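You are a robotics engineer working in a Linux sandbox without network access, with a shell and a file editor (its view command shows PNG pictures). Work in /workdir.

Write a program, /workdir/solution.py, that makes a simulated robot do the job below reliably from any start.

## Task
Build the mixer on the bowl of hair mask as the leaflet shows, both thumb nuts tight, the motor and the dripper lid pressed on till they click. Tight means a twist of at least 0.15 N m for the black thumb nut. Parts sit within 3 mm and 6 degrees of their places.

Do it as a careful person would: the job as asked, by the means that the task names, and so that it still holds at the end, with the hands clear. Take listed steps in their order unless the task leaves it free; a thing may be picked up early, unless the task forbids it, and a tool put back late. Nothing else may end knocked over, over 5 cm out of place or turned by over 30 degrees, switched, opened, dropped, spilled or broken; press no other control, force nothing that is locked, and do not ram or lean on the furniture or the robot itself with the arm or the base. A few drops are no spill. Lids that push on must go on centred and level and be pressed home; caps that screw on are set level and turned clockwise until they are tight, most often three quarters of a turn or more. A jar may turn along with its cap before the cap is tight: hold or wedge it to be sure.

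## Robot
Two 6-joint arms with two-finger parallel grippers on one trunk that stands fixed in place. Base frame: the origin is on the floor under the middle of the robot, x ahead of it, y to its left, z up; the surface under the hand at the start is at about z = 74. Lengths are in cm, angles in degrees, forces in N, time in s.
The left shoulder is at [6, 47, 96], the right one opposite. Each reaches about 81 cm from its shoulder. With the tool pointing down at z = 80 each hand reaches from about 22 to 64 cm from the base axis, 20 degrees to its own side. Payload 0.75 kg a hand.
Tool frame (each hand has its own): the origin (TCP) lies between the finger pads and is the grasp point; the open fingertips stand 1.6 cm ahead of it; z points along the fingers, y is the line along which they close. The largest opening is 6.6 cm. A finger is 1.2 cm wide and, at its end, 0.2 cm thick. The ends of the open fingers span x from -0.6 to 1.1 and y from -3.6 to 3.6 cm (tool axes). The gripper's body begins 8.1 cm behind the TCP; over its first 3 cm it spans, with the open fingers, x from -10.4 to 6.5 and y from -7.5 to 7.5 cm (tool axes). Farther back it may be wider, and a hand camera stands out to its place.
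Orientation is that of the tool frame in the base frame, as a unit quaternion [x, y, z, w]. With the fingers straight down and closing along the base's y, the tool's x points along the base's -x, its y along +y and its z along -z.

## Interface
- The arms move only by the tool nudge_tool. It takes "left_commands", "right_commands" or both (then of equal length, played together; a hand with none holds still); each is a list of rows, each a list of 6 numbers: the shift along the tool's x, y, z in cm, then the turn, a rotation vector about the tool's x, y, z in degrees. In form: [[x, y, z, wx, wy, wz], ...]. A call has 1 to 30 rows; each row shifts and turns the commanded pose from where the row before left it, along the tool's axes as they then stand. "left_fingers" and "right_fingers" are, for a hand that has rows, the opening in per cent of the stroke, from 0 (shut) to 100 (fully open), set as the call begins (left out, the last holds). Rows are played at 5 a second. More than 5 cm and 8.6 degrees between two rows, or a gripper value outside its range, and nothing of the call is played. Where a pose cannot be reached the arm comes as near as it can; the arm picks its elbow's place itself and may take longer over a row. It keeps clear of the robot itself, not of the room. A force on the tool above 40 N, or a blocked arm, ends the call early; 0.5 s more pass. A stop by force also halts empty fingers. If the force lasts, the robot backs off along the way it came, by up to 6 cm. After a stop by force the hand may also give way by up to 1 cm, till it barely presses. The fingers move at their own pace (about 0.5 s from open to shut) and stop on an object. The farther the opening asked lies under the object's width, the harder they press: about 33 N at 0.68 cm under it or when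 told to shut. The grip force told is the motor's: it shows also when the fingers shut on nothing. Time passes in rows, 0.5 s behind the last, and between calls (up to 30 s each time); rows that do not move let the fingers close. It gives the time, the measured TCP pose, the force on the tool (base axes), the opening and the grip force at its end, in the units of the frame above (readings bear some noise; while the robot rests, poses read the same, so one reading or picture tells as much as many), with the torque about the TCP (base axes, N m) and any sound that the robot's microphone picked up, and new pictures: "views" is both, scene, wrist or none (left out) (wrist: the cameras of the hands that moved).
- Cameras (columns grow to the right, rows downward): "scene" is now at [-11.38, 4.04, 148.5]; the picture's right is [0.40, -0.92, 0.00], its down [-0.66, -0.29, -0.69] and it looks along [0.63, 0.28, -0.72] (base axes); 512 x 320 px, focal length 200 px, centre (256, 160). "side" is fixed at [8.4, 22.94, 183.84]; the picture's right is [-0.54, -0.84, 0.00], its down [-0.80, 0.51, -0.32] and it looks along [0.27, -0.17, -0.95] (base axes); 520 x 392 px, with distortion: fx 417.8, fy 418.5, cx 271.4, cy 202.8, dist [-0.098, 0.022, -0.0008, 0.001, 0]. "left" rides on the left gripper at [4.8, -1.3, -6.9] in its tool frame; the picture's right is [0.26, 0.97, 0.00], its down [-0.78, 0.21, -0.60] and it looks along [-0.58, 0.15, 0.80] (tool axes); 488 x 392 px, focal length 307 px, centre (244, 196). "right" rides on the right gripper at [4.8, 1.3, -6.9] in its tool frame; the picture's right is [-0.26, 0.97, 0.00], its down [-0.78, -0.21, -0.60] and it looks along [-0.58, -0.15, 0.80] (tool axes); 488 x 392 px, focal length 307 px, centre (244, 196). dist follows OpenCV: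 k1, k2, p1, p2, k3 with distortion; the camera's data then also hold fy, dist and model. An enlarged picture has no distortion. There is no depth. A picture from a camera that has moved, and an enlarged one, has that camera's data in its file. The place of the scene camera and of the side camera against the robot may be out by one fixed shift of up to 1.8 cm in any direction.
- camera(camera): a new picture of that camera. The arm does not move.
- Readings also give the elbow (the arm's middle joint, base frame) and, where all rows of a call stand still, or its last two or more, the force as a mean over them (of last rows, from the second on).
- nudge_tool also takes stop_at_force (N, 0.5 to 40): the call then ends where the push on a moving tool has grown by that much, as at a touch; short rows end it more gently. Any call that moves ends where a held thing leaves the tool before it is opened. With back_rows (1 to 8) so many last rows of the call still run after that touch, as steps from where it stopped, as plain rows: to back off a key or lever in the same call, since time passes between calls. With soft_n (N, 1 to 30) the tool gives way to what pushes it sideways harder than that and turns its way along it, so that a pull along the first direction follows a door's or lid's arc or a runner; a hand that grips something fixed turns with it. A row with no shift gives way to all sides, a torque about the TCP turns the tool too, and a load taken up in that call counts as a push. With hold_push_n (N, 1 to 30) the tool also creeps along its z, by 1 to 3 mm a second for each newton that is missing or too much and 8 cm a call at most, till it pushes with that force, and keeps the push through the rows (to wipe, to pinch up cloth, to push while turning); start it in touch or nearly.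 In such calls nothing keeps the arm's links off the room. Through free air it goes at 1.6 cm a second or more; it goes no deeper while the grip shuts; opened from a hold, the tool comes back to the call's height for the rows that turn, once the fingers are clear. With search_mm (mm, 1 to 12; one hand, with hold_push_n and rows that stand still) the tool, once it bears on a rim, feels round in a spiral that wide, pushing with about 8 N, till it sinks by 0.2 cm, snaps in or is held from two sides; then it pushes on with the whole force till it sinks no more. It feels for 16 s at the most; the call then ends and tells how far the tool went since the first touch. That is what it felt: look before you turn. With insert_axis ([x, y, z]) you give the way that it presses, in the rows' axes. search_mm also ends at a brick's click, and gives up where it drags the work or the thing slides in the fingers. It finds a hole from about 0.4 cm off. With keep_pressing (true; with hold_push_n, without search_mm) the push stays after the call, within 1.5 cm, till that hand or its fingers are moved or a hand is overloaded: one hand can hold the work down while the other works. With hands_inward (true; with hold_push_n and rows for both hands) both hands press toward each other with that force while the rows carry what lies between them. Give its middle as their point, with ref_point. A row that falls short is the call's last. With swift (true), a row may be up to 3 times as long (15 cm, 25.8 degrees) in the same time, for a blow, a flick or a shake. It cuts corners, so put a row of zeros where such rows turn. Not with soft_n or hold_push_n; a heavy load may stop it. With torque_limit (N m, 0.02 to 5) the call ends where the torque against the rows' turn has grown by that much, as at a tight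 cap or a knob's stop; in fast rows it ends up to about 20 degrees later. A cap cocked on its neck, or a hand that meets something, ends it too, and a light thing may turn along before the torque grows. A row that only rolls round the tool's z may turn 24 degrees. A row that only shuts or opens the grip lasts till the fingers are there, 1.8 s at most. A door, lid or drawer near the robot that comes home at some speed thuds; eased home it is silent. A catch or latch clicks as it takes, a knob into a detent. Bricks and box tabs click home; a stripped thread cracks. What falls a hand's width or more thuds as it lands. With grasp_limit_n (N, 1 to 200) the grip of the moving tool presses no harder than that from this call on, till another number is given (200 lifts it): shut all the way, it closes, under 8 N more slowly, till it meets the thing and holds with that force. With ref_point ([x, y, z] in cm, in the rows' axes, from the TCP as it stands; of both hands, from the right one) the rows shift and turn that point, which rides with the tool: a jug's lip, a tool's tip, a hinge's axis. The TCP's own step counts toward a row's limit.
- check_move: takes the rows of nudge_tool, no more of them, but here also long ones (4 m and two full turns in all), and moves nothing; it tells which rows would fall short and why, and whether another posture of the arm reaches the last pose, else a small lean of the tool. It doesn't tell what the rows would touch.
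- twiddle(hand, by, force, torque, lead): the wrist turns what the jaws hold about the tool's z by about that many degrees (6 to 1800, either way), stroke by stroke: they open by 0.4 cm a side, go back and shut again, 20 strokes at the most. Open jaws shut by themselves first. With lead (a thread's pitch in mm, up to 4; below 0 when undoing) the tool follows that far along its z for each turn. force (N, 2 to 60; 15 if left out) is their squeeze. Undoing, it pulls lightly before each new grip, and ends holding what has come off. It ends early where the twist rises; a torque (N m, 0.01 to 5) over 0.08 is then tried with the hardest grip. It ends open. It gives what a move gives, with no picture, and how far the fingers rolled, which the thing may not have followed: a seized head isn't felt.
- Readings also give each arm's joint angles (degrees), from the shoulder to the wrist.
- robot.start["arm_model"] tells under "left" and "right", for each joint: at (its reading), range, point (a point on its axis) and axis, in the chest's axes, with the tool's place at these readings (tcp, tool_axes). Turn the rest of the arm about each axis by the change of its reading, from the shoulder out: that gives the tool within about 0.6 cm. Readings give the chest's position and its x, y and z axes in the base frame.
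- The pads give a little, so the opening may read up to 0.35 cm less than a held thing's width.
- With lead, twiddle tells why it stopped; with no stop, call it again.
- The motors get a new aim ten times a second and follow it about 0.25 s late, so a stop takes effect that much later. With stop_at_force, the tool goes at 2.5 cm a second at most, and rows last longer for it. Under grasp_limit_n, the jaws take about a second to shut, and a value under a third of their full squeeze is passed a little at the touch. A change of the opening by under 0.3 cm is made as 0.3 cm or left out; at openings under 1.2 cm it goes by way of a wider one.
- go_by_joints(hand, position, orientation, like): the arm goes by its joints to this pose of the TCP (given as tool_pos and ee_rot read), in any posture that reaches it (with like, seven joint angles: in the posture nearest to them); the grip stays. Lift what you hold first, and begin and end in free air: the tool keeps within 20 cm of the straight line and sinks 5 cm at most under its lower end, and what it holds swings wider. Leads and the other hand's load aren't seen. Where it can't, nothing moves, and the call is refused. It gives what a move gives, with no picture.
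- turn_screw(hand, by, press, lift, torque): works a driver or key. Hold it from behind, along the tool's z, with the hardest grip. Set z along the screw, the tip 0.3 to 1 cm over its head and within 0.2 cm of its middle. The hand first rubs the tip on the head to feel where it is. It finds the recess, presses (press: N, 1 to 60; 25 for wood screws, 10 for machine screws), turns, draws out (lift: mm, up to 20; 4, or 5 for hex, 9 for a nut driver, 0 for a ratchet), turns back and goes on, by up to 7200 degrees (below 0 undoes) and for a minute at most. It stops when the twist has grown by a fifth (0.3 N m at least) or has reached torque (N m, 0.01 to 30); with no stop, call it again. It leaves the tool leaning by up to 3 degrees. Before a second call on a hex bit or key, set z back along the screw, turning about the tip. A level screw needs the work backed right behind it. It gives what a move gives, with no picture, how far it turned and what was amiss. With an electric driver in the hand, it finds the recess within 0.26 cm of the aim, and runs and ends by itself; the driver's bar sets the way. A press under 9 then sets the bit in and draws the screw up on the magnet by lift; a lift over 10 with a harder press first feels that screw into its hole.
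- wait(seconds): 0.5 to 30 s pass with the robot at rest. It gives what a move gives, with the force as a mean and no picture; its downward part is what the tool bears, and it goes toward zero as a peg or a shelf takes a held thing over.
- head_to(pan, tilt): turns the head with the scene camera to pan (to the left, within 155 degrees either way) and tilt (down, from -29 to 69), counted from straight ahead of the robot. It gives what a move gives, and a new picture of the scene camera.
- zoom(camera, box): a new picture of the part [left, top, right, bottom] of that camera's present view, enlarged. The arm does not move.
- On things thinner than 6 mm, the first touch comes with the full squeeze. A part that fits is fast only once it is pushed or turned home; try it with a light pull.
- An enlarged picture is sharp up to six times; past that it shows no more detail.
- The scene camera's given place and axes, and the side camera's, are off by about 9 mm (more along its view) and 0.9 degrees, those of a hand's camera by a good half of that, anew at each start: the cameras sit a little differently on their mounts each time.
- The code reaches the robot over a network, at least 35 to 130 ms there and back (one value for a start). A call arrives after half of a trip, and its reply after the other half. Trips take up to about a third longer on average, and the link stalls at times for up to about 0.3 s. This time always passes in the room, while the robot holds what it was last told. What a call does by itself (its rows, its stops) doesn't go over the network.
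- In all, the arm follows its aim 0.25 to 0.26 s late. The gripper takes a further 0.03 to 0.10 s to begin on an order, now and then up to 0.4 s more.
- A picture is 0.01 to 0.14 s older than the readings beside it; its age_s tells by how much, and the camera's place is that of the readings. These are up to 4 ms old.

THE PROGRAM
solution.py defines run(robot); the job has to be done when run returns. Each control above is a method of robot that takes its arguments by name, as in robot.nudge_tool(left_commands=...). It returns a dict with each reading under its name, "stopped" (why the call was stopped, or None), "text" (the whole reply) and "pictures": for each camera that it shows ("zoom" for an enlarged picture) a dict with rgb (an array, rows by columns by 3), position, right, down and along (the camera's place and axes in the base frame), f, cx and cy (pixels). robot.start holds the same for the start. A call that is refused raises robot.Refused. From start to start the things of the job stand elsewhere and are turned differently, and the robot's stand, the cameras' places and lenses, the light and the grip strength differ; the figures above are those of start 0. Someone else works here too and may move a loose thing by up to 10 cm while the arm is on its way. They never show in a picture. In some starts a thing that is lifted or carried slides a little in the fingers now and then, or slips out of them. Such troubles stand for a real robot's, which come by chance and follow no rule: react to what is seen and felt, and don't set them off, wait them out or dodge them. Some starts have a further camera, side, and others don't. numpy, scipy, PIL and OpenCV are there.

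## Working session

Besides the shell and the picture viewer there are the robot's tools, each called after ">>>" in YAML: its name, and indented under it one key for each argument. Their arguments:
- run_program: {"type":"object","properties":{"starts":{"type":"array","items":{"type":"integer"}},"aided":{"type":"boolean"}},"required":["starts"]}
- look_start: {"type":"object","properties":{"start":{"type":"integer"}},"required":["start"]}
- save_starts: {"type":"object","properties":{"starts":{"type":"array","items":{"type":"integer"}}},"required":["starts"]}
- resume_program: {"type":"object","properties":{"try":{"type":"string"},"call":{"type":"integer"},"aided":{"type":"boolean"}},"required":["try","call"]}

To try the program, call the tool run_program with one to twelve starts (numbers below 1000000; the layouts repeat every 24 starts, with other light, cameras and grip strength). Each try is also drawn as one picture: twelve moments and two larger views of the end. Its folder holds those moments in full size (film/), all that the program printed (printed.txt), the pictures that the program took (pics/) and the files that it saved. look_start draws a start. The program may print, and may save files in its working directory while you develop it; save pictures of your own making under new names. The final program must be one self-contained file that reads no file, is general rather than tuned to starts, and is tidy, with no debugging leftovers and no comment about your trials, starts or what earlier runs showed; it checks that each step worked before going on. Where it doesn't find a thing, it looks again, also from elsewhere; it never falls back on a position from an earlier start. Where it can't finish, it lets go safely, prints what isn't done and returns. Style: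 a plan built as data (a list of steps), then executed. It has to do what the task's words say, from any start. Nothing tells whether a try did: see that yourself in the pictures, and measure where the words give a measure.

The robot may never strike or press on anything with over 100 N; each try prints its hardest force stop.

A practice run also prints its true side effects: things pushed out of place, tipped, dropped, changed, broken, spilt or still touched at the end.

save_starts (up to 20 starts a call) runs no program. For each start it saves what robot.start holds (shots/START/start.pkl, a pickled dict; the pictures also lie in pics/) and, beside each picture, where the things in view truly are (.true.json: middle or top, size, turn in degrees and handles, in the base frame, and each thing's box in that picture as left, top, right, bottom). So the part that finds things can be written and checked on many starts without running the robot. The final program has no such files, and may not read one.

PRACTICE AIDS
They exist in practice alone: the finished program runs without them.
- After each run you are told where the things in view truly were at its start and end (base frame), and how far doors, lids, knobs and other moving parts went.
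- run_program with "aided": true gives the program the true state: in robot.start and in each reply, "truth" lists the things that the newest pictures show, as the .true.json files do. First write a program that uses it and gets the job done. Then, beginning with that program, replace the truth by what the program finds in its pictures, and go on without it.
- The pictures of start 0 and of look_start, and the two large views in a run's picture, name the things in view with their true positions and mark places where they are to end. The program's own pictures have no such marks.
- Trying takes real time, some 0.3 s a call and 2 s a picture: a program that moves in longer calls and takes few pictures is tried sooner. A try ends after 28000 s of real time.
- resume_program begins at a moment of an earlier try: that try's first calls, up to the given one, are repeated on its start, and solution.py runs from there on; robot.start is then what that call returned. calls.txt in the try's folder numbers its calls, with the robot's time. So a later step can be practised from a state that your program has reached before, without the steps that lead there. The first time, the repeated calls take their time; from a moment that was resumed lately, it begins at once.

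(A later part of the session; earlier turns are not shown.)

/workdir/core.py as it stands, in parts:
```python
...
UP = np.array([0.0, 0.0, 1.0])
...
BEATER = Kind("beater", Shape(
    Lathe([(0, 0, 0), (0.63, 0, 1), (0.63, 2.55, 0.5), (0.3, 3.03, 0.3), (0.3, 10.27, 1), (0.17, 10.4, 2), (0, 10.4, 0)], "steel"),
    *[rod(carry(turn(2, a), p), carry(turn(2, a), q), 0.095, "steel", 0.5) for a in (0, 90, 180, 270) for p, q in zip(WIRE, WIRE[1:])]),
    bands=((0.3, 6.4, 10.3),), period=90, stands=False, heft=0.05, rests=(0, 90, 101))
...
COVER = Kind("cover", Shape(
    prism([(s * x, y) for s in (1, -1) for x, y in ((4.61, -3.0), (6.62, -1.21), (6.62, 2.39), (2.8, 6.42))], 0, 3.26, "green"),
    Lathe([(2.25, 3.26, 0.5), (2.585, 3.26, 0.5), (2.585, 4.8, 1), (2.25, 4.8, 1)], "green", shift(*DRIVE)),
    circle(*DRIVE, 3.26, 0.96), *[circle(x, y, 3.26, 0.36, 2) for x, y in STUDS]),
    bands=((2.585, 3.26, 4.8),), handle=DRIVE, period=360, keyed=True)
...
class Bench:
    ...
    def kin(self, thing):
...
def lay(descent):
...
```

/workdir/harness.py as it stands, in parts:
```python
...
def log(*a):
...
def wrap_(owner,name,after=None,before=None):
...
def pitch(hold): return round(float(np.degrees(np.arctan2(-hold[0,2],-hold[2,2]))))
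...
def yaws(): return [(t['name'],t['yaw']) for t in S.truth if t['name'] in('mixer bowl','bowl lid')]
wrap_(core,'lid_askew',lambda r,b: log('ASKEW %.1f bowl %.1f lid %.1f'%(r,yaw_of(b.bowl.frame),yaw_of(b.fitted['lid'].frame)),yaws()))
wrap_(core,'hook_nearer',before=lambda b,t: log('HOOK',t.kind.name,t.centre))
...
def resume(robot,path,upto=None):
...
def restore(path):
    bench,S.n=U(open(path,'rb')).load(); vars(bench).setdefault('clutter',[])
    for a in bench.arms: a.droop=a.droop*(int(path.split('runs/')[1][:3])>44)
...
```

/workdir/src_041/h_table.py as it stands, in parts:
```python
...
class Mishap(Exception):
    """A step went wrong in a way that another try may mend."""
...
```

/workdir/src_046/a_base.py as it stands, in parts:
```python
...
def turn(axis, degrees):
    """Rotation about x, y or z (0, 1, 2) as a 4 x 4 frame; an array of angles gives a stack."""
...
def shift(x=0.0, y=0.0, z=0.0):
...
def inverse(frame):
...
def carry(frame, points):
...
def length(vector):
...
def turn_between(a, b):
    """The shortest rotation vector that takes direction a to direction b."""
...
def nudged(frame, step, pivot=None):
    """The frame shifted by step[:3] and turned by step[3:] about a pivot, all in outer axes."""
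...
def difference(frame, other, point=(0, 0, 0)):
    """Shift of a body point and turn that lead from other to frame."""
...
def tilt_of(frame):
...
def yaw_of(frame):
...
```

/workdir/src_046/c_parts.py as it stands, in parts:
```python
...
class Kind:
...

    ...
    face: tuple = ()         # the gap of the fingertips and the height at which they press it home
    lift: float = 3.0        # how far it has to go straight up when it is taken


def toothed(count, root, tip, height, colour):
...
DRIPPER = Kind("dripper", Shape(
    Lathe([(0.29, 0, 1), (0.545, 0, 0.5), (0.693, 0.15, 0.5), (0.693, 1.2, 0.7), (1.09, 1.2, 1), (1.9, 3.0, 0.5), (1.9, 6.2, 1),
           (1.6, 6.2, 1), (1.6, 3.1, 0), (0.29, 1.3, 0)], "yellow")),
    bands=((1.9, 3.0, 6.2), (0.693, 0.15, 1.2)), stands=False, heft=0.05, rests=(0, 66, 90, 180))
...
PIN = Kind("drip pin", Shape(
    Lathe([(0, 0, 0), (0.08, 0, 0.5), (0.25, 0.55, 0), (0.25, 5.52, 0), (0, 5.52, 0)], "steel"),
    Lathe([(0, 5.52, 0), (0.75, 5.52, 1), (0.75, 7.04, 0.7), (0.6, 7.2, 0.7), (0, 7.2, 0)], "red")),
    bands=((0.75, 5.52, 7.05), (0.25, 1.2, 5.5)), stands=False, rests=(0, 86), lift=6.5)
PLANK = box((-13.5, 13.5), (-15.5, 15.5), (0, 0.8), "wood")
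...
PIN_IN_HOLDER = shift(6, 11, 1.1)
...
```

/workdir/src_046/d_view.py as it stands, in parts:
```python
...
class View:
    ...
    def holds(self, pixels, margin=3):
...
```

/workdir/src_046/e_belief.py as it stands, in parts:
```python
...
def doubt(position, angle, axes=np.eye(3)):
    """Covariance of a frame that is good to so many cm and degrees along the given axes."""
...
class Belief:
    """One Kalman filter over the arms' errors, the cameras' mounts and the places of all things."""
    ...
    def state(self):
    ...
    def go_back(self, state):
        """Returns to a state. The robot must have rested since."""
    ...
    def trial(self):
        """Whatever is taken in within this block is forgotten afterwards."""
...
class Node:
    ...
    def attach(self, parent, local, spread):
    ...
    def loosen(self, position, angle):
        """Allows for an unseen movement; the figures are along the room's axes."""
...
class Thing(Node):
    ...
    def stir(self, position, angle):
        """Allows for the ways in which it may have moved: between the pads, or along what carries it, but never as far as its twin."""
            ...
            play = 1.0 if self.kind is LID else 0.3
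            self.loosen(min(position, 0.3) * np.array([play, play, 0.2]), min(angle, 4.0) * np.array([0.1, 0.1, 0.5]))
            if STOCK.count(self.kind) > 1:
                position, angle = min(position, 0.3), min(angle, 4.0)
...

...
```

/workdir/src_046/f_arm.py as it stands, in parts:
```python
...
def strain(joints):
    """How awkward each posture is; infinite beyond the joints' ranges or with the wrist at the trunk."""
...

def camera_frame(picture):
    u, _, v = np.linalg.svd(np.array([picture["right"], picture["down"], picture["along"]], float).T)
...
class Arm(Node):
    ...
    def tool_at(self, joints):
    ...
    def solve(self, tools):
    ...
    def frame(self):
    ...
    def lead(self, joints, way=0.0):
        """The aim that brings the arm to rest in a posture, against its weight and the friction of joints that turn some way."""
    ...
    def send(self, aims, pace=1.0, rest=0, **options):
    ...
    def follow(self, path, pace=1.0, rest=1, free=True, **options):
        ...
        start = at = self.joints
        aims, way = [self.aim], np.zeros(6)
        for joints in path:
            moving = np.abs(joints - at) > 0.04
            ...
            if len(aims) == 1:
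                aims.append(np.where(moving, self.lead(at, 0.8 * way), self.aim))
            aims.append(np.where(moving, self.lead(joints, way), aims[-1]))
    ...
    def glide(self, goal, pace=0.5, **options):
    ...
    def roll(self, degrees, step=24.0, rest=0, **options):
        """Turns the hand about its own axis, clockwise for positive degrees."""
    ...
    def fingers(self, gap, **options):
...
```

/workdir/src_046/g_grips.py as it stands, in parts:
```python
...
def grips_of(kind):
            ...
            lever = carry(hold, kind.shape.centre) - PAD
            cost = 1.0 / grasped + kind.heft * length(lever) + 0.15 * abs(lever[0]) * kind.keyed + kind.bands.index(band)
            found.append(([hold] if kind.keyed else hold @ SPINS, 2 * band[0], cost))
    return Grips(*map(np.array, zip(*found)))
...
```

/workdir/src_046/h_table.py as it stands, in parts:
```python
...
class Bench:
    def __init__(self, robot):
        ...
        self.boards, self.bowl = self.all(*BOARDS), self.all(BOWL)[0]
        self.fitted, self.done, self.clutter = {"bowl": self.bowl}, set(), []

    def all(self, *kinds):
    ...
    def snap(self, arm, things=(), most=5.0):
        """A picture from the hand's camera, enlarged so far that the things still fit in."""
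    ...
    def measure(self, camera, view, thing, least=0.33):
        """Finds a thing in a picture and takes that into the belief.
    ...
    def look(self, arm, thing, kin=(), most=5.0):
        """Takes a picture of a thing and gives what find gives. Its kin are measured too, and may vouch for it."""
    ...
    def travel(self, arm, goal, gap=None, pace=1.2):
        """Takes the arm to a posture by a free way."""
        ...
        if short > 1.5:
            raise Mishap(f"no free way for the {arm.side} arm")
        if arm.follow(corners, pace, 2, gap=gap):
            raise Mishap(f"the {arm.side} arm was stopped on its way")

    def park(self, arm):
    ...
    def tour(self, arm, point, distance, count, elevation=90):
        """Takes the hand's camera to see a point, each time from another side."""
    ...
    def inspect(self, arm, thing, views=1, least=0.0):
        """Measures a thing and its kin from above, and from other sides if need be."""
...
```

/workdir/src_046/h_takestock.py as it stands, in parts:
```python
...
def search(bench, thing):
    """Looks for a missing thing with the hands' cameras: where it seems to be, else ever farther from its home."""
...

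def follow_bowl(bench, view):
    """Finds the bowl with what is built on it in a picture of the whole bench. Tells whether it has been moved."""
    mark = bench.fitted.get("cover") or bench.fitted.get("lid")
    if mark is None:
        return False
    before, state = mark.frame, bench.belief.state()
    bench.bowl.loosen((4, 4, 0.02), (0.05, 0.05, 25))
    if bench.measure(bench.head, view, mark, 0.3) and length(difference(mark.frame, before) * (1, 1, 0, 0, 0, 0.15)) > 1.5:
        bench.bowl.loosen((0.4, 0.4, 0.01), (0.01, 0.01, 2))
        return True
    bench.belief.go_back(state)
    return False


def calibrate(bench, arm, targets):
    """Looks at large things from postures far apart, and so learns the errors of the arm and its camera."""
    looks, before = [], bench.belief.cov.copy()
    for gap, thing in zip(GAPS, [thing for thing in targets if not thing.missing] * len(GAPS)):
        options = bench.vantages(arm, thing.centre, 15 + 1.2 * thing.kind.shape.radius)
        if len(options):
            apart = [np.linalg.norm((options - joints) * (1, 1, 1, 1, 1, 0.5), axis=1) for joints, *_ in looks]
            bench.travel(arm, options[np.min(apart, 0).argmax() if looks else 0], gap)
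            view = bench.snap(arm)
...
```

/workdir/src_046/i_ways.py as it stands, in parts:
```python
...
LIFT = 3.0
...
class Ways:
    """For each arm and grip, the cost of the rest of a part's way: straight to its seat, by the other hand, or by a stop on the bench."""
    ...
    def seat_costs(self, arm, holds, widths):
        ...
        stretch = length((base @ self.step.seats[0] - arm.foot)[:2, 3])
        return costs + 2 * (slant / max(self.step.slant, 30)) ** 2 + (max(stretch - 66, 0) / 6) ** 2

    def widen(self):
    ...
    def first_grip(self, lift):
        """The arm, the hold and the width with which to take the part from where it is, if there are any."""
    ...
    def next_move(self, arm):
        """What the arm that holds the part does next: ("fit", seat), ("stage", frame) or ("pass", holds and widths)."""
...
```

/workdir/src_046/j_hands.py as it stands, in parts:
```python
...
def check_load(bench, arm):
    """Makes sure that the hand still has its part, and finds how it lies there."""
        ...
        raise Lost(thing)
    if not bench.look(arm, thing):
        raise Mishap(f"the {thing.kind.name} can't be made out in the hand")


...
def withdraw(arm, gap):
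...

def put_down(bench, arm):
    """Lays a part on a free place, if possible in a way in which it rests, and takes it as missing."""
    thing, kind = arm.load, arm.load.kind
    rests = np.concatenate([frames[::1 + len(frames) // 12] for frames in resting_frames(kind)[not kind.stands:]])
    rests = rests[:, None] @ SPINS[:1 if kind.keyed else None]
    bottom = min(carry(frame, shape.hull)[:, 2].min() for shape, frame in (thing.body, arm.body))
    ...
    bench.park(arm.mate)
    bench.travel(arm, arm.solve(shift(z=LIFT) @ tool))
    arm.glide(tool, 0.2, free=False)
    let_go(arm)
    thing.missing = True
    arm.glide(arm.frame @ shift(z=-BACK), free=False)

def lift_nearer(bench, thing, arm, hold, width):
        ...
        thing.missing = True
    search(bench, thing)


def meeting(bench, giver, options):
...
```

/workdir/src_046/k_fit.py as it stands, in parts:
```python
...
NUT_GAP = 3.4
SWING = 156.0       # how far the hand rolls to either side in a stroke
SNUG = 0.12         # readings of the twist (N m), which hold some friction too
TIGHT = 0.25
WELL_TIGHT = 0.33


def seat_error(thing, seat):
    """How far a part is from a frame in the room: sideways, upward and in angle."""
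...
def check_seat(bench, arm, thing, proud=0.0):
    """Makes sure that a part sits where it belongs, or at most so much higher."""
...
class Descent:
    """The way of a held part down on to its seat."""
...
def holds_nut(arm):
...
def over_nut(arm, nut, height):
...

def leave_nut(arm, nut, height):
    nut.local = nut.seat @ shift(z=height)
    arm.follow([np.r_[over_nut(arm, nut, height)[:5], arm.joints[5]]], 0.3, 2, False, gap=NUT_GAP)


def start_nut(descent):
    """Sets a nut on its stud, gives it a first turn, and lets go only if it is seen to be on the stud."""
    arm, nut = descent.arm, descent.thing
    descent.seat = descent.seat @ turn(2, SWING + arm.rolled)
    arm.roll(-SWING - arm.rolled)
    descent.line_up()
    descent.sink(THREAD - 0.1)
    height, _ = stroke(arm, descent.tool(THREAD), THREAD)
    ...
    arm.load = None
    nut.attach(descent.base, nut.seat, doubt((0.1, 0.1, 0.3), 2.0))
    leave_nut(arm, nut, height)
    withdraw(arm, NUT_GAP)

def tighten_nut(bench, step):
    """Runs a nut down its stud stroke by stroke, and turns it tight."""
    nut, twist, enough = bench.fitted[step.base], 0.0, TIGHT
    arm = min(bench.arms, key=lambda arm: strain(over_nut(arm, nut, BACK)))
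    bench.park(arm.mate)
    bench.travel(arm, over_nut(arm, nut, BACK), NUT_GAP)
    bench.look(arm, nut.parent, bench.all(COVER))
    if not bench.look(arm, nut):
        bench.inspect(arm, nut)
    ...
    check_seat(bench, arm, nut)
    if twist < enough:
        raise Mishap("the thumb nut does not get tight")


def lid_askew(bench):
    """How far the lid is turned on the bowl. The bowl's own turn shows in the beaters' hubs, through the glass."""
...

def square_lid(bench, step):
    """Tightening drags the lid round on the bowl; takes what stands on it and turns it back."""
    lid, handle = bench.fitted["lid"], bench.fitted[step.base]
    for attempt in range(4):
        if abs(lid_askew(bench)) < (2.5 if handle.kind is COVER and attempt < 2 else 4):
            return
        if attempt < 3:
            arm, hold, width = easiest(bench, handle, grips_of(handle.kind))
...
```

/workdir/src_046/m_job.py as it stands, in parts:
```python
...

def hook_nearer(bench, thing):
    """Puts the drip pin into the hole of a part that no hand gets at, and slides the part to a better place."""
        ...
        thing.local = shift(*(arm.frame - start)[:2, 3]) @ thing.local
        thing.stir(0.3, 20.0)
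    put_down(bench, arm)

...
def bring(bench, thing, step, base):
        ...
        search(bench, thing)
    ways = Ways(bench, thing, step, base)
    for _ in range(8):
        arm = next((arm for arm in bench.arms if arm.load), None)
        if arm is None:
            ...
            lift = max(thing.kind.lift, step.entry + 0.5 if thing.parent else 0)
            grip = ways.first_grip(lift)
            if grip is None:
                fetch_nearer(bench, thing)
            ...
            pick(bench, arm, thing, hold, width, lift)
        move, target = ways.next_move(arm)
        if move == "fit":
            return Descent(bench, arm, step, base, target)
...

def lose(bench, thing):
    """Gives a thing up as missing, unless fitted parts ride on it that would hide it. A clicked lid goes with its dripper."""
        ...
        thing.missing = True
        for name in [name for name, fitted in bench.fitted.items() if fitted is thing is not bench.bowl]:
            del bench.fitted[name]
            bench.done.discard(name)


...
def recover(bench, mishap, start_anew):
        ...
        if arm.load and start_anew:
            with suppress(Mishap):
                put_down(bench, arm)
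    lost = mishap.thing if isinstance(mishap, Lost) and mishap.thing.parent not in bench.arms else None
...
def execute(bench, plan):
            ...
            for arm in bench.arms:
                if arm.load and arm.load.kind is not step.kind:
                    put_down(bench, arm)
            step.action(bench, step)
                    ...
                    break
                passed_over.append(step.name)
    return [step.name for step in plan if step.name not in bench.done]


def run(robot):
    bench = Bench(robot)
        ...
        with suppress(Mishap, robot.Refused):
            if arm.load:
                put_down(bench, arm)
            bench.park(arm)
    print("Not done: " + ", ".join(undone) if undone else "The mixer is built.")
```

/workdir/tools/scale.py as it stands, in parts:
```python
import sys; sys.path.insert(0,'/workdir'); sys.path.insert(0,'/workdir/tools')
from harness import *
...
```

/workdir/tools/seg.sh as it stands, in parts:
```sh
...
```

```bash
cd /workdir && W=150 bash tools/seg.sh 046 72 1016 1034 | grep -v FAIL | head -20; ls runs/046_start72/pics | sort -n | grep png | awk -F_ '$1>=1014 && $1<=1034' | tr '\n' ' '
```

```text
1017   spot drip pin [ 57.47 -18.65  78.4 ] tilt 0 true [ 0.17 -0.45 -0.3 ] 0 [0.62 0.5  0.13]
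1018  travel right [ 51.  44.  64. -42.  82. -24.] short -0.1
1020   m r drip pin score 0.83 seen 63 step [-0.01 -0.06  0.27  0.3  -0.05  0.01] chi 1 true [ 0.15 -0.52 -0.1 ] tilt 0.3/0
1020   m r drip pin score 0.78 seen 78 step [ 0.26 -0.06 -0.15 -0.07 -0.11 -0.98] chi 10 true [ 0.16 -0.54  0.06] tilt 0.3/0
1020   m r drip pin score 0.83 seen 63 step [-0.01 -0.06  0.27  0.3  -0.05  0.01] chi 1 true [ 0.15 -0.52 -0.1 ] tilt 0.3/0
1020   m r drip pin score 0.78 seen 78 step [ 0.26 -0.06 -0.15 -0.07 -0.11 -0.98] chi 10 true [ 0.16 -0.54  0.06] tilt 0.3/0
1020 IDENT drip pin [ 57.46 -18.74  78.76] tilt 0 true [ 0.16 -0.54  0.06] 0
1020 PICK right drip pin pitch 75 w 1.5 at [ 57.46 -18.74  78.76]
1020  travel right [ 52.  55.  75. -79.  75. 133.] short -0.4
1022   m r drip pin score 0.67 seen 71 step [ 0.22 -0.24 -0.03  0.12 -0.03  1.87] chi 14 true [ 0.22 -0.64  0.06] tilt 0.4/0
1026   settle [ 0.03 -0.04  0.11 -0.05 -0.48 -0.03]
1028   fingers right 0 -> 1.36 31.7
1030   m r drip pin score 0.53 seen 102 step [-0.   -0.04  0.07 -0.38  0.08 -0.09] chi 0 true [ 0.28 -0.65  0.06] tilt 0.2/1
1030  travel right [ 53.  53.  48.  82.  29. -80.] short -0.0
1032 FIT right drip pin pitch 75
1015_zoom.png 1018_zoom.png 1019_zoom.png 1021_zoom.png 1023_zoom.png 1029_zoom.png 1032_zoom.png 
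```

```bash
cd /workdir && ls runs/046_start56/pics | sort -n | grep png | awk -F_ '$1>=440 && $1<=520' | tr '\n' ' '; python3 tools/mont.py /tmp/a.png 3 0.9 runs/046_start56/pics/{440,443,445,452,457,458}_zoom.png 2>&1 | tail -1
```

```text
447_zoom.png 451_zoom.png 452_zoom.png 471_zoom.png 472_zoom.png 474_zoom.png 477_zoom.png 478_zoom.png 480_zoom.png 483_zoom.png 484_zoom.png 486_zoom.png 488_zoom.png 494_zoom.png 499_zoom.png 500_zoom.png 517_zoom.png 518_zoom.png 520_zoom.png FileNotFoundError: [Errno 2] No such file or directory: 'runs/046_start56/pics/440_zoom.png'
```

```bash
cd /workdir && python3 tools/mont.py /tmp/a.png 4 0.7 runs/046_start56/pics/{447,451,452,471,472,474,477,478,480,483,484,486}_zoom.png 2>&1 | tail -1
```

```text
(no output)
```

View /tmp/a.png

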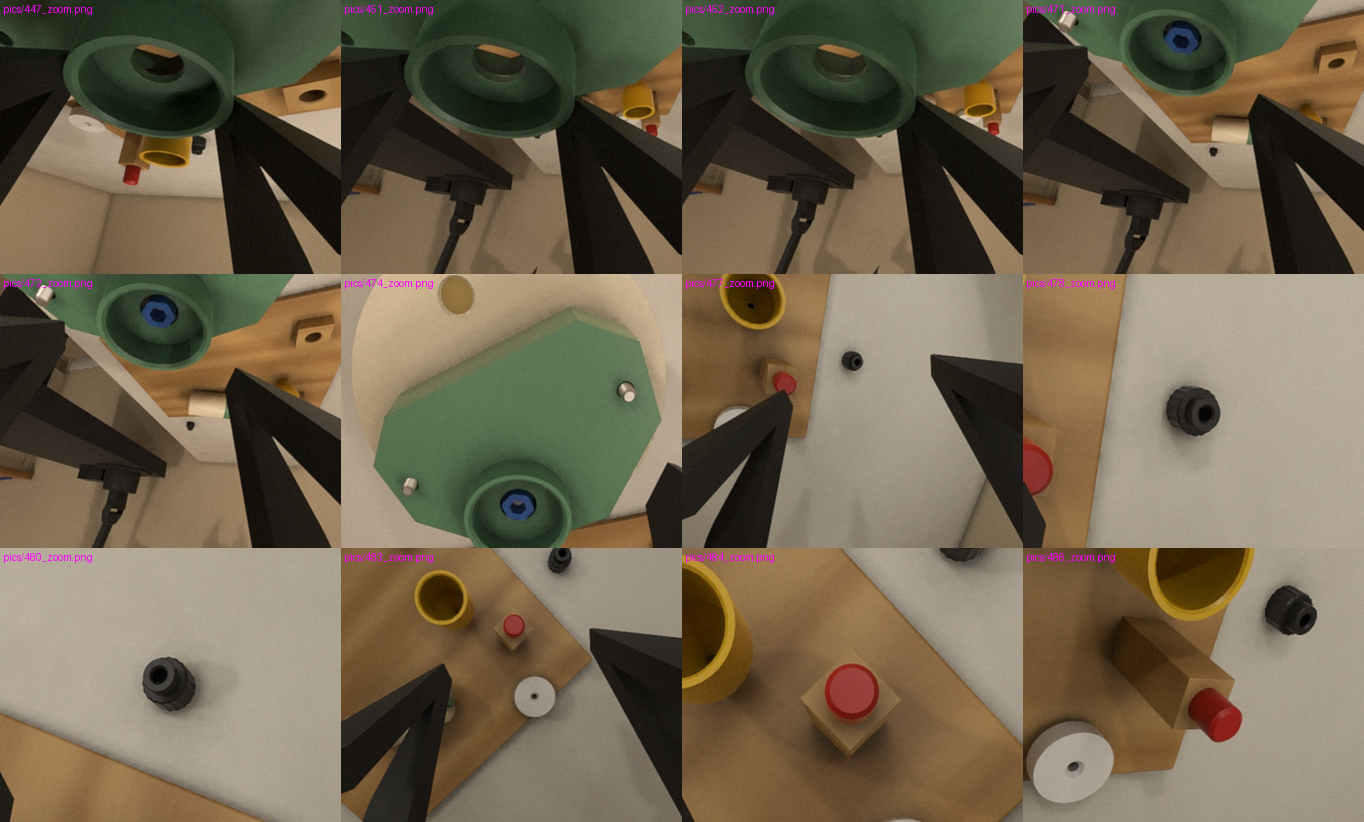

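```bash
cd /workdir && python3 tools/mont.py /tmp/a.png 3 0.9 runs/046_start56/pics/{488,494,499,500,517,518}_zoom.png 2>&1 | tail -1
```

```text
(no output)
```

View /tmp/a.png

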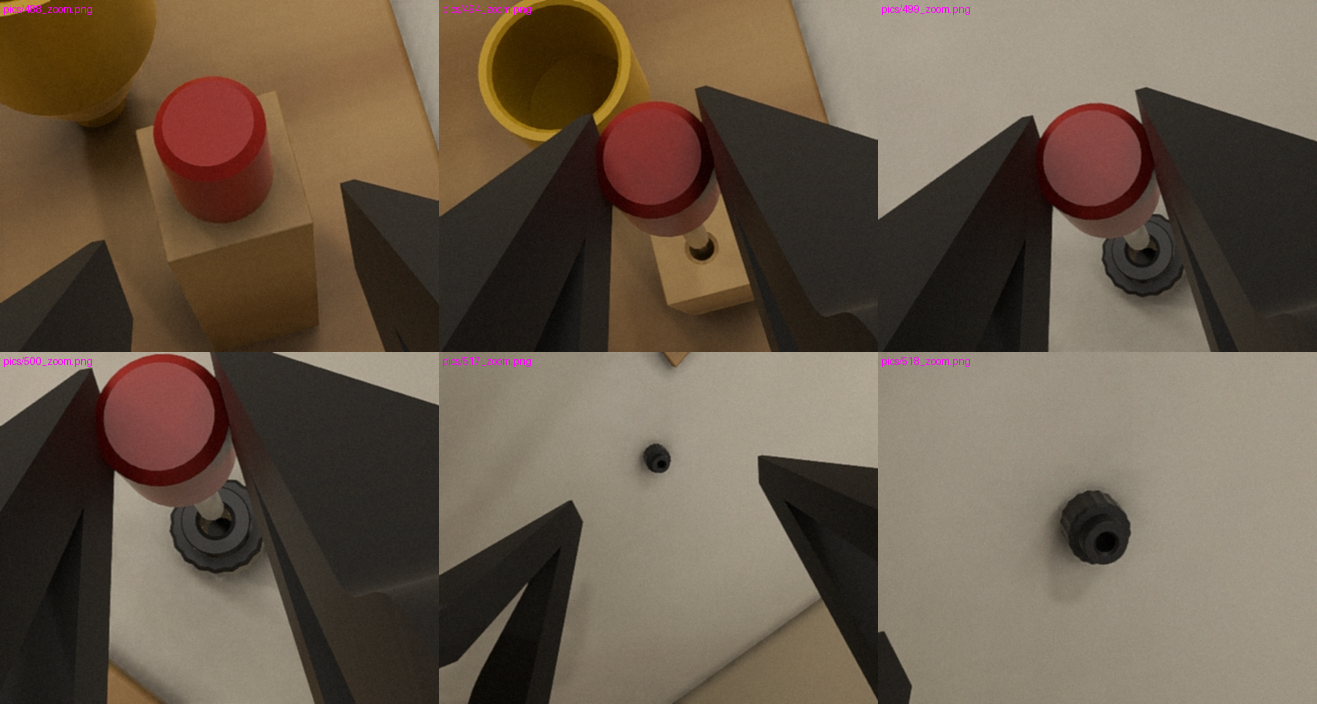

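```bash
cd /workdir && grep -h ASKEW runs/046_start*/log.txt | cut -c1-130 | awk '{print}' | head -40; n=$(grep -n "STEP lid square" runs/046_start53/log.txt | head -1 | cut -d: -f1); sed -n "$n,+28p" runs/046_start53/log.txt | cut -c1-170
```

```text
 712 ASKEW -12.0 bowl -132.5 lid -144.5 [('mixer bowl', -133.0), ('bowl lid', -145.0)]
 732 ASKEW -1.0 bowl -131.5 lid -132.5 [('mixer bowl', -132.0), ('bowl lid', -133.0)]
 938 ASKEW -1.5 bowl -131.6 lid -133.1 [('mixer bowl', -132.0), ('bowl lid', -133.0)]
 672 ASKEW -9.4 bowl 66.3 lid 56.8 [('mixer bowl', -115.0), ('bowl lid', 57.0)]
 692 ASKEW -0.0 bowl 65.9 lid 65.9 [('mixer bowl', -115.0), ('bowl lid', 66.0)]
 758 ASKEW -19.9 bowl 68.8 lid -131.2 [('mixer bowl', 61.0), ('bowl lid', -131.0)]
 777 ASKEW -0.7 bowl 69.4 lid -111.2 [('mixer bowl', 63.0), ('bowl lid', -112.0)]
1123 ASKEW -8.0 bowl 70.2 lid -117.8 [('mixer bowl', 58.0), ('bowl lid', -118.0)]
1142 ASKEW -0.5 bowl 68.5 lid -112.0 [('mixer bowl', 58.0), ('bowl lid', -112.0)]
 933 ASKEW -7.4 bowl -3.8 lid 168.8 [('mixer bowl', -3.0), ('bowl lid', 169.0)]
 952 ASKEW -0.5 bowl -3.8 lid 175.7 [('mixer bowl', -3.0), ('bowl lid', 176.0)]
 752 ASKEW -12.9 bowl 50.9 lid -142.0 [('mixer bowl', -130.0), ('bowl lid', -142.0)]
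 769 ASKEW 0.2 bowl 51.7 lid -128.2 [('mixer bowl', -130.0), ('bowl lid', -128.0)]
1005 ASKEW -0.1 bowl 51.4 lid -128.7 [('mixer bowl', -130.0), ('bowl lid', -128.0)]
 764 ASKEW -12.4 bowl 59.6 lid 47.2 [('mixer bowl', 58.0), ('bowl lid', 47.0)]
 785 ASKEW -0.2 bowl 59.1 lid 58.9 [('mixer bowl', 58.0), ('bowl lid', 58.0)]
1076 ASKEW 0.0 bowl 58.7 lid 58.7 [('mixer bowl', 58.0), ('bowl lid', 58.0)]
 851 ASKEW -10.0 bowl -99.5 lid -109.6 [('mixer bowl', -100.0), ('bowl lid', -110.0)]
 870 ASKEW -0.5 bowl -99.3 lid -99.7 [('mixer bowl', -100.0), ('bowl lid', -100.0)]
1069 ASKEW -0.4 bowl -99.8 lid -100.2 [('mixer bowl', -100.0), ('bowl lid', -100.0)]
 645 ASKEW -12.1 bowl 79.6 lid -112.5 [('mixer bowl', -102.0), ('bowl lid', -113.0)]
 664 ASKEW 0.8 bowl 78.6 lid -100.6 [('mixer bowl', -102.0), ('bowl lid', -101.0)]
 851 ASKEW 1.0 bowl 76.4 lid -102.5 [('mixer bowl', -102.0), ('bowl lid', -103.0)]
 762 ASKEW -1.5 bowl -41.7 lid 136.8 [('mixer bowl', 145.0), ('bowl lid', 137.0)]
1008 ASKEW -13.6 bowl -29.8 lid 136.6 [('mixer bowl', 145.0), ('bowl lid', 136.0)]
1027 ASKEW 3.4 bowl -38.6 lid 144.7 [('mixer bowl', 145.0), ('bowl lid', 145.0)]
 918 ASKEW -10.7 bowl 57.1 lid -133.7 [('mixer bowl', 55.0), ('bowl lid', -134.0)]
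 938 ASKEW 0.3 bowl 57.0 lid -122.8 [('mixer bowl', 55.0), ('bowl lid', -124.0)]
1208 ASKEW -0.3 bowl 57.0 lid -123.3 [('mixer bowl', 55.0), ('bowl lid', -124.0)]
 734 ASKEW -10.1 bowl 44.6 lid 34.6 [('mixer bowl', 45.0), ('bowl lid', 34.0)]
 753 ASKEW -2.1 bowl 46.5 lid 44.5 [('mixer bowl', 45.0), ('bowl lid', 44.0)]
 956 ASKEW -1.9 bowl 46.6 lid 44.7 [('mixer bowl', 45.0), ('bowl lid', 44.0)]
 749 STEP lid square on the bowl
 749  travel left [ 35.   7.  94.   2.  63. 121.] short -0.2
 751   m l cover score 0.58 seen 258 step [-0.05 -0.   -0.03 -0.29 -0.33 -0.24] chi 3 true [-0.24 -0.09 -0.06] tilt 0.6/0
 751   m FAIL l lid score 0.27 seen 169 step [-0.01 -0.02  0.    0.05  0.16 -0.15] chi 2 true [-0.32 -0.07  0.06] tilt 0.4/0
 751   m l thumb nut score 0.57 seen 188 step [ 0.05  0.01 -0.05 -0.14  0.15 -0.16] chi 1 true [-0.31 -0.02  0.07] tilt 0.2/0
 751   m l thumb nut score 0.44 seen 185 step [ 0.02 -0.02 -0.07 -0.02  0.1   0.22] chi 1 true [-0.22 -0.1   0.05] tilt 0.5/0
 751  travel left [-25.  45.  70.  51.  96. 144.] short -0.1
 753   m l lid score 0.55 seen 149 step [-0.03  0.05  0.06 -0.14  0.55  0.55] chi 9 true [-0.36 -0.09  0.1 ] tilt 0.0/0
 753   m l cover score 0.37 seen 240 step [-0.04 -0.03  0.09 -0.67 -0.36 -0.56] chi 25 true [-0.31 -0.11  0.03] tilt 0.3/0
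 754   m FAIL l beater score 0.27 seen 136 step [ 0.5   0.85  0.16 -1.87  3.82 -8.69] chi 16 true [-0.78 -0.64  0.04] tilt 0.2/3
 754  travel left [ 64.  26.  91. -31.  74. 102.] short -0.4
 757   m l lid score 0.49 seen 132 step [ 0.06  0.   -0.07  0.17  0.08 -0.47] chi 4 true [-0.4  -0.16  0.1 ] tilt 0.1/0
 757   m l cover score 0.45 seen 226 step [ 0.13  0.11 -0.02 -0.33 -0.66  0.35] chi 16 true [-0.31 -0.17  0.03] tilt 0.1/0
 758   m FAIL l beater score 0.11 seen 87 step [ -0.43   0.35   0.09  -4.37  -3.5  -38.57] chi 10 true [ 0.1  -1.14  0.05] tilt 0.3/3
 758 ASKEW -19.9 bowl 68.8 lid -131.2 [('mixer bowl', 61.0), ('bowl lid', -131.0)]
 758  travel left [31. 37. 63.  7. 91. 31.] short -0.0
 760   m l cover score 0.52 seen 218 step [ 0.05  0.09 -0.1   0.25 -0.02  0.18] chi 4 true [-0.27 -0.1   0.02] tilt 0.2/0
 762   settle [ 0.   -0.03  0.01  0.07 -0.   -0.15]
 764   fingers left 0 -> 5.1 33.1
 766   moved mixer bowl [42.9, 23.3, 78.4] 60.0 -> [42.7, 23.1, 78.4] 63.0
 768   fingers left 6.2 -> 6.23 0.6
 769  travel left [28. 22. 72. 13. 89. 55.] short -0.2
 771   m l cover score 0.61 seen 243 step [ 0.04  0.37 -0.05 -0.01 -0.63 -0.61] chi 8 true [-0.24 -0.03  0.  ] tilt 0.0/0
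 771   m l lid score 0.35 seen 201 step [ 0.    0.03 -0.    0.25 -0.06  0.01] chi 2 true [-0.32 -0.1   0.08] tilt 0.3/0
 771   m l thumb nut score 0.62 seen 150 step [ 0.03  0.07 -0.15  0.05 -0.03 -0.01] chi 0 true [-0.31 -0.04  0.08] tilt 0.3/0
 771   m l thumb nut score 0.44 seen 157 step [-0.   -0.02 -0.05 -0.12  0.23  0.07] chi 1 true [-0.28 -0.04  0.08] tilt 0.4/0
 771  travel left [-41.  16. 122.  39.  89. -92.] short -0.1
 773   m l lid score 0.51 seen 148 step [-0.01  0.05 -0.06 -0.07  0.24  0.59] chi 5 true [-0.31 -0.08  0.04] tilt 0.1/0
 773   m l cover score 0.46 seen 248 step [ 0.06 -0.17 -0.05 -0.08 -0.06 -0.42] chi 3 true [-0.24 -0.   -0.05] tilt 0.1/0
```

```bash
cd /workdir && cat > /tmp/e1.py <<'E'
import sys; sys.path.insert(0,'/workdir/tools')
from ed import *
edit('src/f_arm.py',
("        aims, way = [self.aim], np.zeros(6)\n","        aims, way = [np.clip(self.aim, self.lead(at, -1.0), self.lead(at, 1.0))], np.zeros(6)\n"),
("self.lead(at, 0.8 * way), self.aim))","self.lead(at, 0.8 * way), aims[0]))"),
)
edit('src/h_table.py',
("""            raise Mishap(f"no free way for the {arm.side} arm")
""","""            raise Mishap(f"no free way for the {arm.side} arm")
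        arm.parent.loosen(0.35 * abs(overhang(goal) - overhang(arm.joints)), 0)
"""),
)
edit('src/f_arm.py',
("def camera_frame(picture):",'''def overhang(joints):
    """How far the hand stands out to the side of the forearm, from 0 to 1. The more it does, the less true the readings are."""
    return abs(np.sin(np.radians(joints[3])) * np.sin(np.radians(joints[4]))) ** 3


def camera_frame(picture):'''))
between('src/h_takestock.py','def follow_bowl','def calibrate','''def follow_bowl(bench, view):
    """Finds the bowl with what is built on it in a picture of the whole bench. Tells whether it has been moved."""
    mark = bench.fitted.get("cover") or bench.fitted.get("lid")
    if mark is None:
        return False
    before, best, outcome = mark.frame, 0.0, None
    for far, angle, least in ((4, 25, 0.3), (6, 75, 0.36)):
        with bench.belief.trial():
            bench.bowl.loosen((far, far, 0.02), (0.05, 0.05, angle))
            score = bench.measure(bench.head, view, mark, least) or 0
            if score > best + 0.05:
                moved = length(difference(mark.frame, before) * (1, 1, 0, 0, 0, 0.15)) > 1.5
                best, outcome = score, bench.belief.state() if moved else None
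        if best > 0.5:
            break
    if outcome:
        bench.belief.go_back(outcome)
        bench.bowl.loosen((0.4, 0.4, 0.01), (0.01, 0.01, 2))
    return bool(outcome)


''')
between('src/k_fit.py','def leave_nut','def start_nut','''def leave_nut(arm, nut, lid, height):
    """Eases off and opens the fingers. They stay round the nut, with their tips clear of the cover."""
    nut.attach(lid, nut.seat @ shift(z=height), doubt((0.02, 0.02, 0.2), 1.0))
    lid.loosen((0.08, 0.08, 0.01), (0.1, 0.1, 2.5))
    arm.send([arm.lead(arm.joints)], 0.5, 2, gap=NUT_GAP)
    sunk = arm.tool_at(over_nut(arm, nut, height))[2, 3] - arm.frame[2, 3]
    if sunk > 0.1:
        arm.glide(shift(z=sunk + 0.1) @ arm.frame, 0.3, free=False)


''')
edit('src/k_fit.py',
("""    nut.attach(descent.base, nut.seat, doubt((0.1, 0.1, 0.3), 2.0))
    leave_nut(arm, nut, height)
""","""    leave_nut(arm, nut, descent.base, height)
    nut.loosen((0.1, 0.1, 0.2), 2.0)
"""),
("""        leave_nut(arm, nut, height)
        if twist >= enough:
            break
        enough = max(enough - 0.015 * (twist >= SNUG), 0.2)
        arm.roll(-SWING - arm.rolled)
    withdraw(arm, NUT_GAP)
    nut.loosen((0.02, 0.02, 0.3), 0.1)
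    nut.parent.loosen((0.1, 0.1, 0.01), (0.1, 0.1, 4))
    check_seat(bench, arm, nut)
    if twist < enough:
        raise Mishap("the thumb nut does not get tight")
""","""        held = holds_nut(arm)
        leave_nut(arm, nut, lid, height)
        if twist >= enough or not held:
            break
        enough = max(enough - 0.015 * (twist >= SNUG), 0.2)
        arm.roll(-SWING - arm.rolled)
        bench.look(arm, nut, bench.all(COVER))
    withdraw(arm, NUT_GAP)
    nut.loosen((0.02, 0.02, 0.3), 0.1)
    lid.loosen((0.1, 0.1, 0.01), (0.1, 0.1, 3))
    check_seat(bench, arm, nut)
    if twist < enough:
        raise Mishap("the thumb nut does not get tight")
"""),
("""    nut, twist, enough = bench.fitted[step.base], 0.0, TIGHT
""","""    nut, lid, twist, enough = bench.fitted[step.base], bench.fitted["lid"], 0.0, TIGHT
"""),
("    bench.look(arm, nut.parent, bench.all(COVER))\n","    bench.look(arm, lid, bench.all(COVER))\n"),
)
between('src/k_fit.py','def lid_askew','def square_lid','''def lid_askew(bench, likely):
    """How far the lid is turned on the bowl, given a likely range. The bowl's own turn shows in the beaters' hubs, through the glass."""
    bowl, lid, arm = bench.bowl, bench.fitted["lid"], bench.left
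    bench.inspect(arm, bench.fitted["cover"])
    askew = yaw_of(inverse(lid.seat) @ lid.local)
    slip = turn(2, np.clip(askew, *likely) - askew)
    bowl.local, lid.local = bowl.local @ slip.T, slip @ lid.local
    spread, seen = np.zeros(Belief.SIZE), 0
    spread[bowl.slot][5], spread[lid.slot][5] = 3.0, -3.0
    bench.belief.cov += np.outer(spread, spread)
    for _ in bench.tour(arm, carry(bowl.frame, 3 * UP), 26, 4, 22):
        bench.look(arm, lid, [bench.fitted["cover"]])
        view = bench.snap(arm, bench.all(BEATER))
        for beater in bench.all(BEATER):
            foot, head = bowl.frame @ beater.seat, lid.frame @ inverse(lid.seat) @ beater.seat
            lean = turn_between(UP, carry(inverse(bowl.frame), carry(head, 7.5 * UP)) - carry(beater.seat, 1.5 * UP))
            upright = shift(*beater.seat[:3, 3]) @ turn(2, yaw_of(beater.local))
            beater.attach(bowl, nudged(upright, np.r_[0, 0, 0, lean], carry(upright, 1.5 * UP)), doubt(0.02, (2, 2, 30)))
            seen += bool(bench.measure(arm.camera, view, beater, 0.28))
        if seen >= 2:
            break
    return yaw_of(inverse(lid.seat) @ lid.local)


''')
edit('src/k_fit.py',
("            foot, head = bowl.frame @ beater.seat, lid.frame @ inverse(lid.seat) @ beater.seat\n            lean = turn_between(UP, carry(inverse(bowl.frame), carry(head, 7.5 * UP)) - carry(beater.seat, 1.5 * UP))\n",
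 "            lean = turn_between(UP, carry(lid.local @ inverse(lid.seat) @ beater.seat, 8 * UP) - carry(beater.seat, 1.5 * UP))\n"),
("""    for attempt in range(4):
        if abs(lid_askew(bench)) < (2.5 if handle.kind is COVER and attempt < 2 else 4):
""","""    for attempt in range(4):
        likely, bench.dragged = DRAGGED if bench.dragged else (-PLAY, PLAY), False
        if abs(lid_askew(bench, likely)) < (2.5 if handle.kind is COVER and attempt < 2 else 4):
"""),
("WELL_TIGHT = 0.33\n","WELL_TIGHT = 0.33\nPLAY = 12.0         # how far the lid can turn either way on the bowl\nDRAGGED = (-PLAY, -8.0)   # and where a tight nut leaves it\n"),
("""    if twist < enough:
        raise Mishap("the thumb nut does not get tight")
""","""    bench.dragged = True
    if twist < enough:
        raise Mishap("the thumb nut does not get tight")
"""),
)
edit('src/h_table.py',('self.fitted, self.done, self.clutter = {"bowl": self.bowl}, set(), []','self.fitted, self.done, self.clutter, self.dragged = {"bowl": self.bowl}, set(), [], False'))
edit('harness.py',("wrap_(core,'lid_askew',lambda r,b:","wrap_(core,'lid_askew',lambda r,b,*a:"),("vars(bench).setdefault('clutter',[])","vars(bench).setdefault('dragged','nut' in path.split('/')[-1])"))
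E
python3 /tmp/e1.py && python3 tools/build.py
```

```text
(no output)
```

```bash
cd /workdir && for d in runs/04[1-6]_start*; do grep -e PICK -e "PASS " -e "did not get" $d/log.txt | grep -B1 "did not get" | grep -v -e "did not get" -e '^--' | sed "s|^|${d#runs/} |" | cut -c1-100; done; cat runs/04[26]_start*/log.txt | grep -h -e PICK | awk '{k=$4; p=0; for(i=4;i<=NF;i++) if($i=="pitch") p=$(i+1); if(p<0)p=-p; if(p>=45&&p<=135) c[k]++; t[k]++} END{for(k in t) print k, c[k]+0, t[k]}'
```

```text
041_start33  918 PICK right drip pin pitch 90 w 1.5 at [ 54.27 -18.1   78.74]
041_start36  256 PICK left bush pitch 45 w 2.2 at [38.79 57.09 75.24]
041_start36  274 PICK left bush pitch 45 w 2.2 at [38.79 57.11 75.17]
041_start36  292 PICK left bush pitch 45 w 2.2 at [38.79 57.09 75.1 ]
041_start38  975 PICK right drip pin pitch -75 w 1.5 at [ 55.57 -17.28  78.69]
041_start39  796 PASS right [0, 0, 0, 0, 0, 0, 0, 0]
041_start39 1009 PICK right drip pin pitch 90 w 1.5 at [ 60.27 -17.44  78.73]
042_start42  252 PICK left bush pitch 0 w 2.2 at [34.59 -0.3  75.53]
042_start51  123 PICK left beater pitch 75 w 0.6 at [67.62 23.9  76.32]
042_start57  205 PICK left bush pitch -15 w 2.2 at [29.85 47.53 75.52]
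046_start49  848 PICK right drip pin pitch -75 w 1.5 at [ 55.11 -15.    78.74]
046_start49 1238 PASS right [0, 0, 0, 0, 0, 0, -15, -15]
046_start66  605 PASS right [0, 0, 0, 0, 0, 0, 15, 15]
046_start79  891 PICK right drip pin pitch -75 w 1.5 at [ 56.06 -17.28  78.73]
orange 10 52
lid 0 24
motor 22 22
drip 20 27
bush 12 62
thumb 2 91
dripper 18 59
cover 3 28
blue 17 30
beater 9 51
```

```bash
cd /workdir && cat > /tmp/e2.py <<'E'
import sys; sys.path.insert(0,'/workdir/tools')
from ed import *
edit('src/c_parts.py',
("    lift: float = 3.0        # how far it has to go straight up when it is taken\n","    lift: float = 3.0        # how far it has to go straight up when it is taken\n    slender: bool = False    # it needs a long bite, and its tip in sight while it is fitted\n"),
("rests=(0, 86), lift=6.5)","rests=(0, 86), lift=6.5, slender=True)"))
edit('src/g_grips.py',
("            cost = 1.0 / grasped + kind.heft * length(lever) + 0.15 * abs(lever[0]) * kind.keyed + kind.bands.index(band)\n",
 "            cost = grasped ** (-3 if kind.slender else -1) + kind.bands.index(band)\n            cost += kind.heft * length(lever) + 0.15 * abs(lever[0]) * kind.keyed\n"))
edit('src/i_ways.py',
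("        return costs + 2 * (slant / max(self.step.slant, 30)) ** 2 + (max(stretch - 66, 0) / 6) ** 2\n",
 "        blind = self.thing.kind.slender * (holds[:, :1, 0, 3] > arm.lens[0, 3] + 0.2)\n        return costs + 2 * (slant / max(self.step.slant, 30)) ** 2 + (max(stretch - 66, 0) / 6) ** 2 + 15 * blind\n"))
edit('src/e_belief.py',
("            self.loosen(min(position, 0.3) * np.array([play, play, 0.2]), min(angle, 4.0) * np.array([0.1, 0.1, 0.5]))\n",
 "            lean = 0.6 * angle if self.kind is DRIPPER and angle > 4 else 0.1 * min(angle, 4.0)\n            self.loosen(min(position, 0.3) * np.array([play, play, 0.2]), (lean, lean, 0.5 * min(angle, 4.0)))\n"))
edit('src/j_hands.py',
("    if not bench.look(arm, thing):\n        raise Mishap(f\"the {thing.kind.name} can't","    if not any(bench.look(arm, part) for part in [thing, *bench.kin(thing)]):\n        raise Mishap(f\"the {thing.kind.name} can't"),
("""    thing, kind = arm.load, arm.load.kind
    rests =""","""    thing, kind = arm.load, arm.load.kind
    bench.look(arm, thing)
    rests ="""),
("""    bench.travel(arm, arm.solve(shift(z=LIFT) @ tool))
    arm.glide(tool, 0.2, free=False)
""","""    bench.travel(arm, arm.solve(shift(z=LIFT) @ tool))
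    planned = carry(tool @ thing.local, kind.shape.hull)[:, 2].min()
    bench.look(arm, thing)
    arm.glide(shift(z=max(planned - carry(tool @ thing.local, kind.shape.hull)[:, 2].min(), 0)) @ tool, 0.2, free=False)
"""),
("        bench.look(arm, thing)\n        put_down(bench, arm)\n","        put_down(bench, arm)\n"))
edit('src/m_job.py',
("def hook_nearer(bench, thing):",'''def put_away(bench, arm):
    """Frees a hand. The drip pin would roll, so it goes back into its holder where that can be done."""
    thing, board = arm.load, bench.boards[0]
    if thing.kind is PIN:
        step = Step("drip pin put away", None, seats=(PIN_IN_HOLDER,), entry=5.6, slides=3.3)
        with suppress(Mishap):
            check_load(bench, arm)
            move, seat = Ways(bench, thing, step, board).next_move(arm)
            if move == "fit":
                with Descent(bench, arm, step, board, seat) as descent:
                    lay(descent)
                thing.attach(None, thing.frame, doubt(0.3, 2.0))
                return
    if arm.load:
        put_down(bench, arm)
    else:
        lose(bench, thing)


def hook_nearer(bench, thing):'''),
("        thing.stir(0.3, 20.0)\n    put_down(bench, arm)","        thing.stir(0.3, 20.0)\n    put_away(bench, arm)"),
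("            with suppress(Mishap):\n                put_down(bench, arm)","            with suppress(Mishap):\n                put_away(bench, arm)"),
("is not step.kind:\n                    put_down(bench, arm)","is not step.kind:\n                    put_away(bench, arm)"),
("            if arm.load:\n                put_down(bench, arm)\n            bench.park(arm)","            if arm.load:\n                put_away(bench, arm)\n            bench.park(arm)"),
("""        search(bench, thing)
    ways = Ways(bench, thing, step, base)
    for _ in range(8):""","""        search(bench, thing)
    ways = None
    for _ in range(8):"""),
("""            grip = ways.first_grip(lift)
""","""            ways = Ways(bench, thing, step, base)
            grip = ways.first_grip(lift)
"""),
("        move, target = ways.next_move(arm)\n","        ways = ways or Ways(bench, thing, step, base)\n        move, target = ways.next_move(arm)\n"),
("""        for name in [name for name, fitted in bench.fitted.items() if fitted is thing is not bench.bowl]:
            del bench.fitted[name]
            bench.done.discard(name)
""","""        take_back(bench, thing)
"""),
("def lose(bench, thing):",'''def take_back(bench, thing):
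    """Counts a part as not fitted any more."""
    for name in [name for name, fitted in bench.fitted.items() if fitted is thing is not bench.bowl]:
        del bench.fitted[name]
        bench.done.discard(name)


def lose(bench, thing):'''),
("""                passed_over.append(step.name)
""","""                passed_over.append(step.name)
        for dripper in bench.all(DRIPPER):
            if tilt_of(dripper.local) > 7:
                take_back(bench, dripper)
"""),
)
E
python3 /tmp/e2.py && python3 tools/build.py && python3 tools/plan.py "drip pin" 046_start{49,53,56,40,65,78,75,66,72,74,79}/ck/cover; grep -h "CHECKPOINT cover" runs/046_start{72,76,56}/log.txt
```

```text
046_start49 drip pin: r-75(e81) Fr-75(e44)
046_start53 drip pin: r-75(e71) Fr-75(e42)
046_start56 drip pin: r30(e66) P-120 P60 P30 Fl30(e99)
046_start40 drip pin: r-75(e70) Fr-75(e39)
046_start65 drip pin: r-75(e74) Fr-75(e43)
046_start78 drip pin: r30(e77) P-120 P60 P-30 Fl-30(e83)
046_start75 drip pin: r-30(e59) P-120 P60 P30 Fl30(e94)
046_start66 drip pin: r-30(e55) P60 P-120 P30 Fl30(e71)
046_start72 drip pin: r-75(e70) Fr-75(e48)
046_start74 drip pin: r-60(e61) Fr-60(e50)
046_start79 drip pin: r30(e84) P60 P-120 P30 Fl30(e65)
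 433 CHECKPOINT cover call 433 real 1521 cpu 184 robot 774.0
 456 CHECKPOINT cover call 456 real 1572 cpu 182 robot 822.3
 431 CHECKPOINT cover call 431 real 1725 cpu 282 robot 865.6
```

```bash
cd /workdir && cat >> harness.py <<'E'
def _nm(r,ways,arm):
    if r[0]!='fit' and abs(pitch(ways.thing.local))<ways.step.slant:
        sp=turn(2,np.arange(0,360,360 if ways.thing.kind.keyed else 5)); h=(ways.thing.local@sp)[None]
        j=arm.solve(ways.base.frame@ways.step.seats[0]@inverse(h[0])); k=strain(j).argmin()
        log('  NOFIT cost %.1f'%ways.seat_costs(arm,h,np.array([arm.width])).min(),'slant %.1f'%np.degrees(np.arccos(-h[0,0,2,2])),'q',j[k].round(),'strain %.1f'%strain(j[k]),h[0,0,:3,3])
wrap_(Ways,'next_move',_nm)
wrap_(core,'put_away',before=lambda b,arm: log('PUT AWAY',arm.side))
E
cat > solution.py <<'E'
from harness import *
def run(robot): resume(robot,'046_start72/ck/cover')
E
```

```text
(no output)
```

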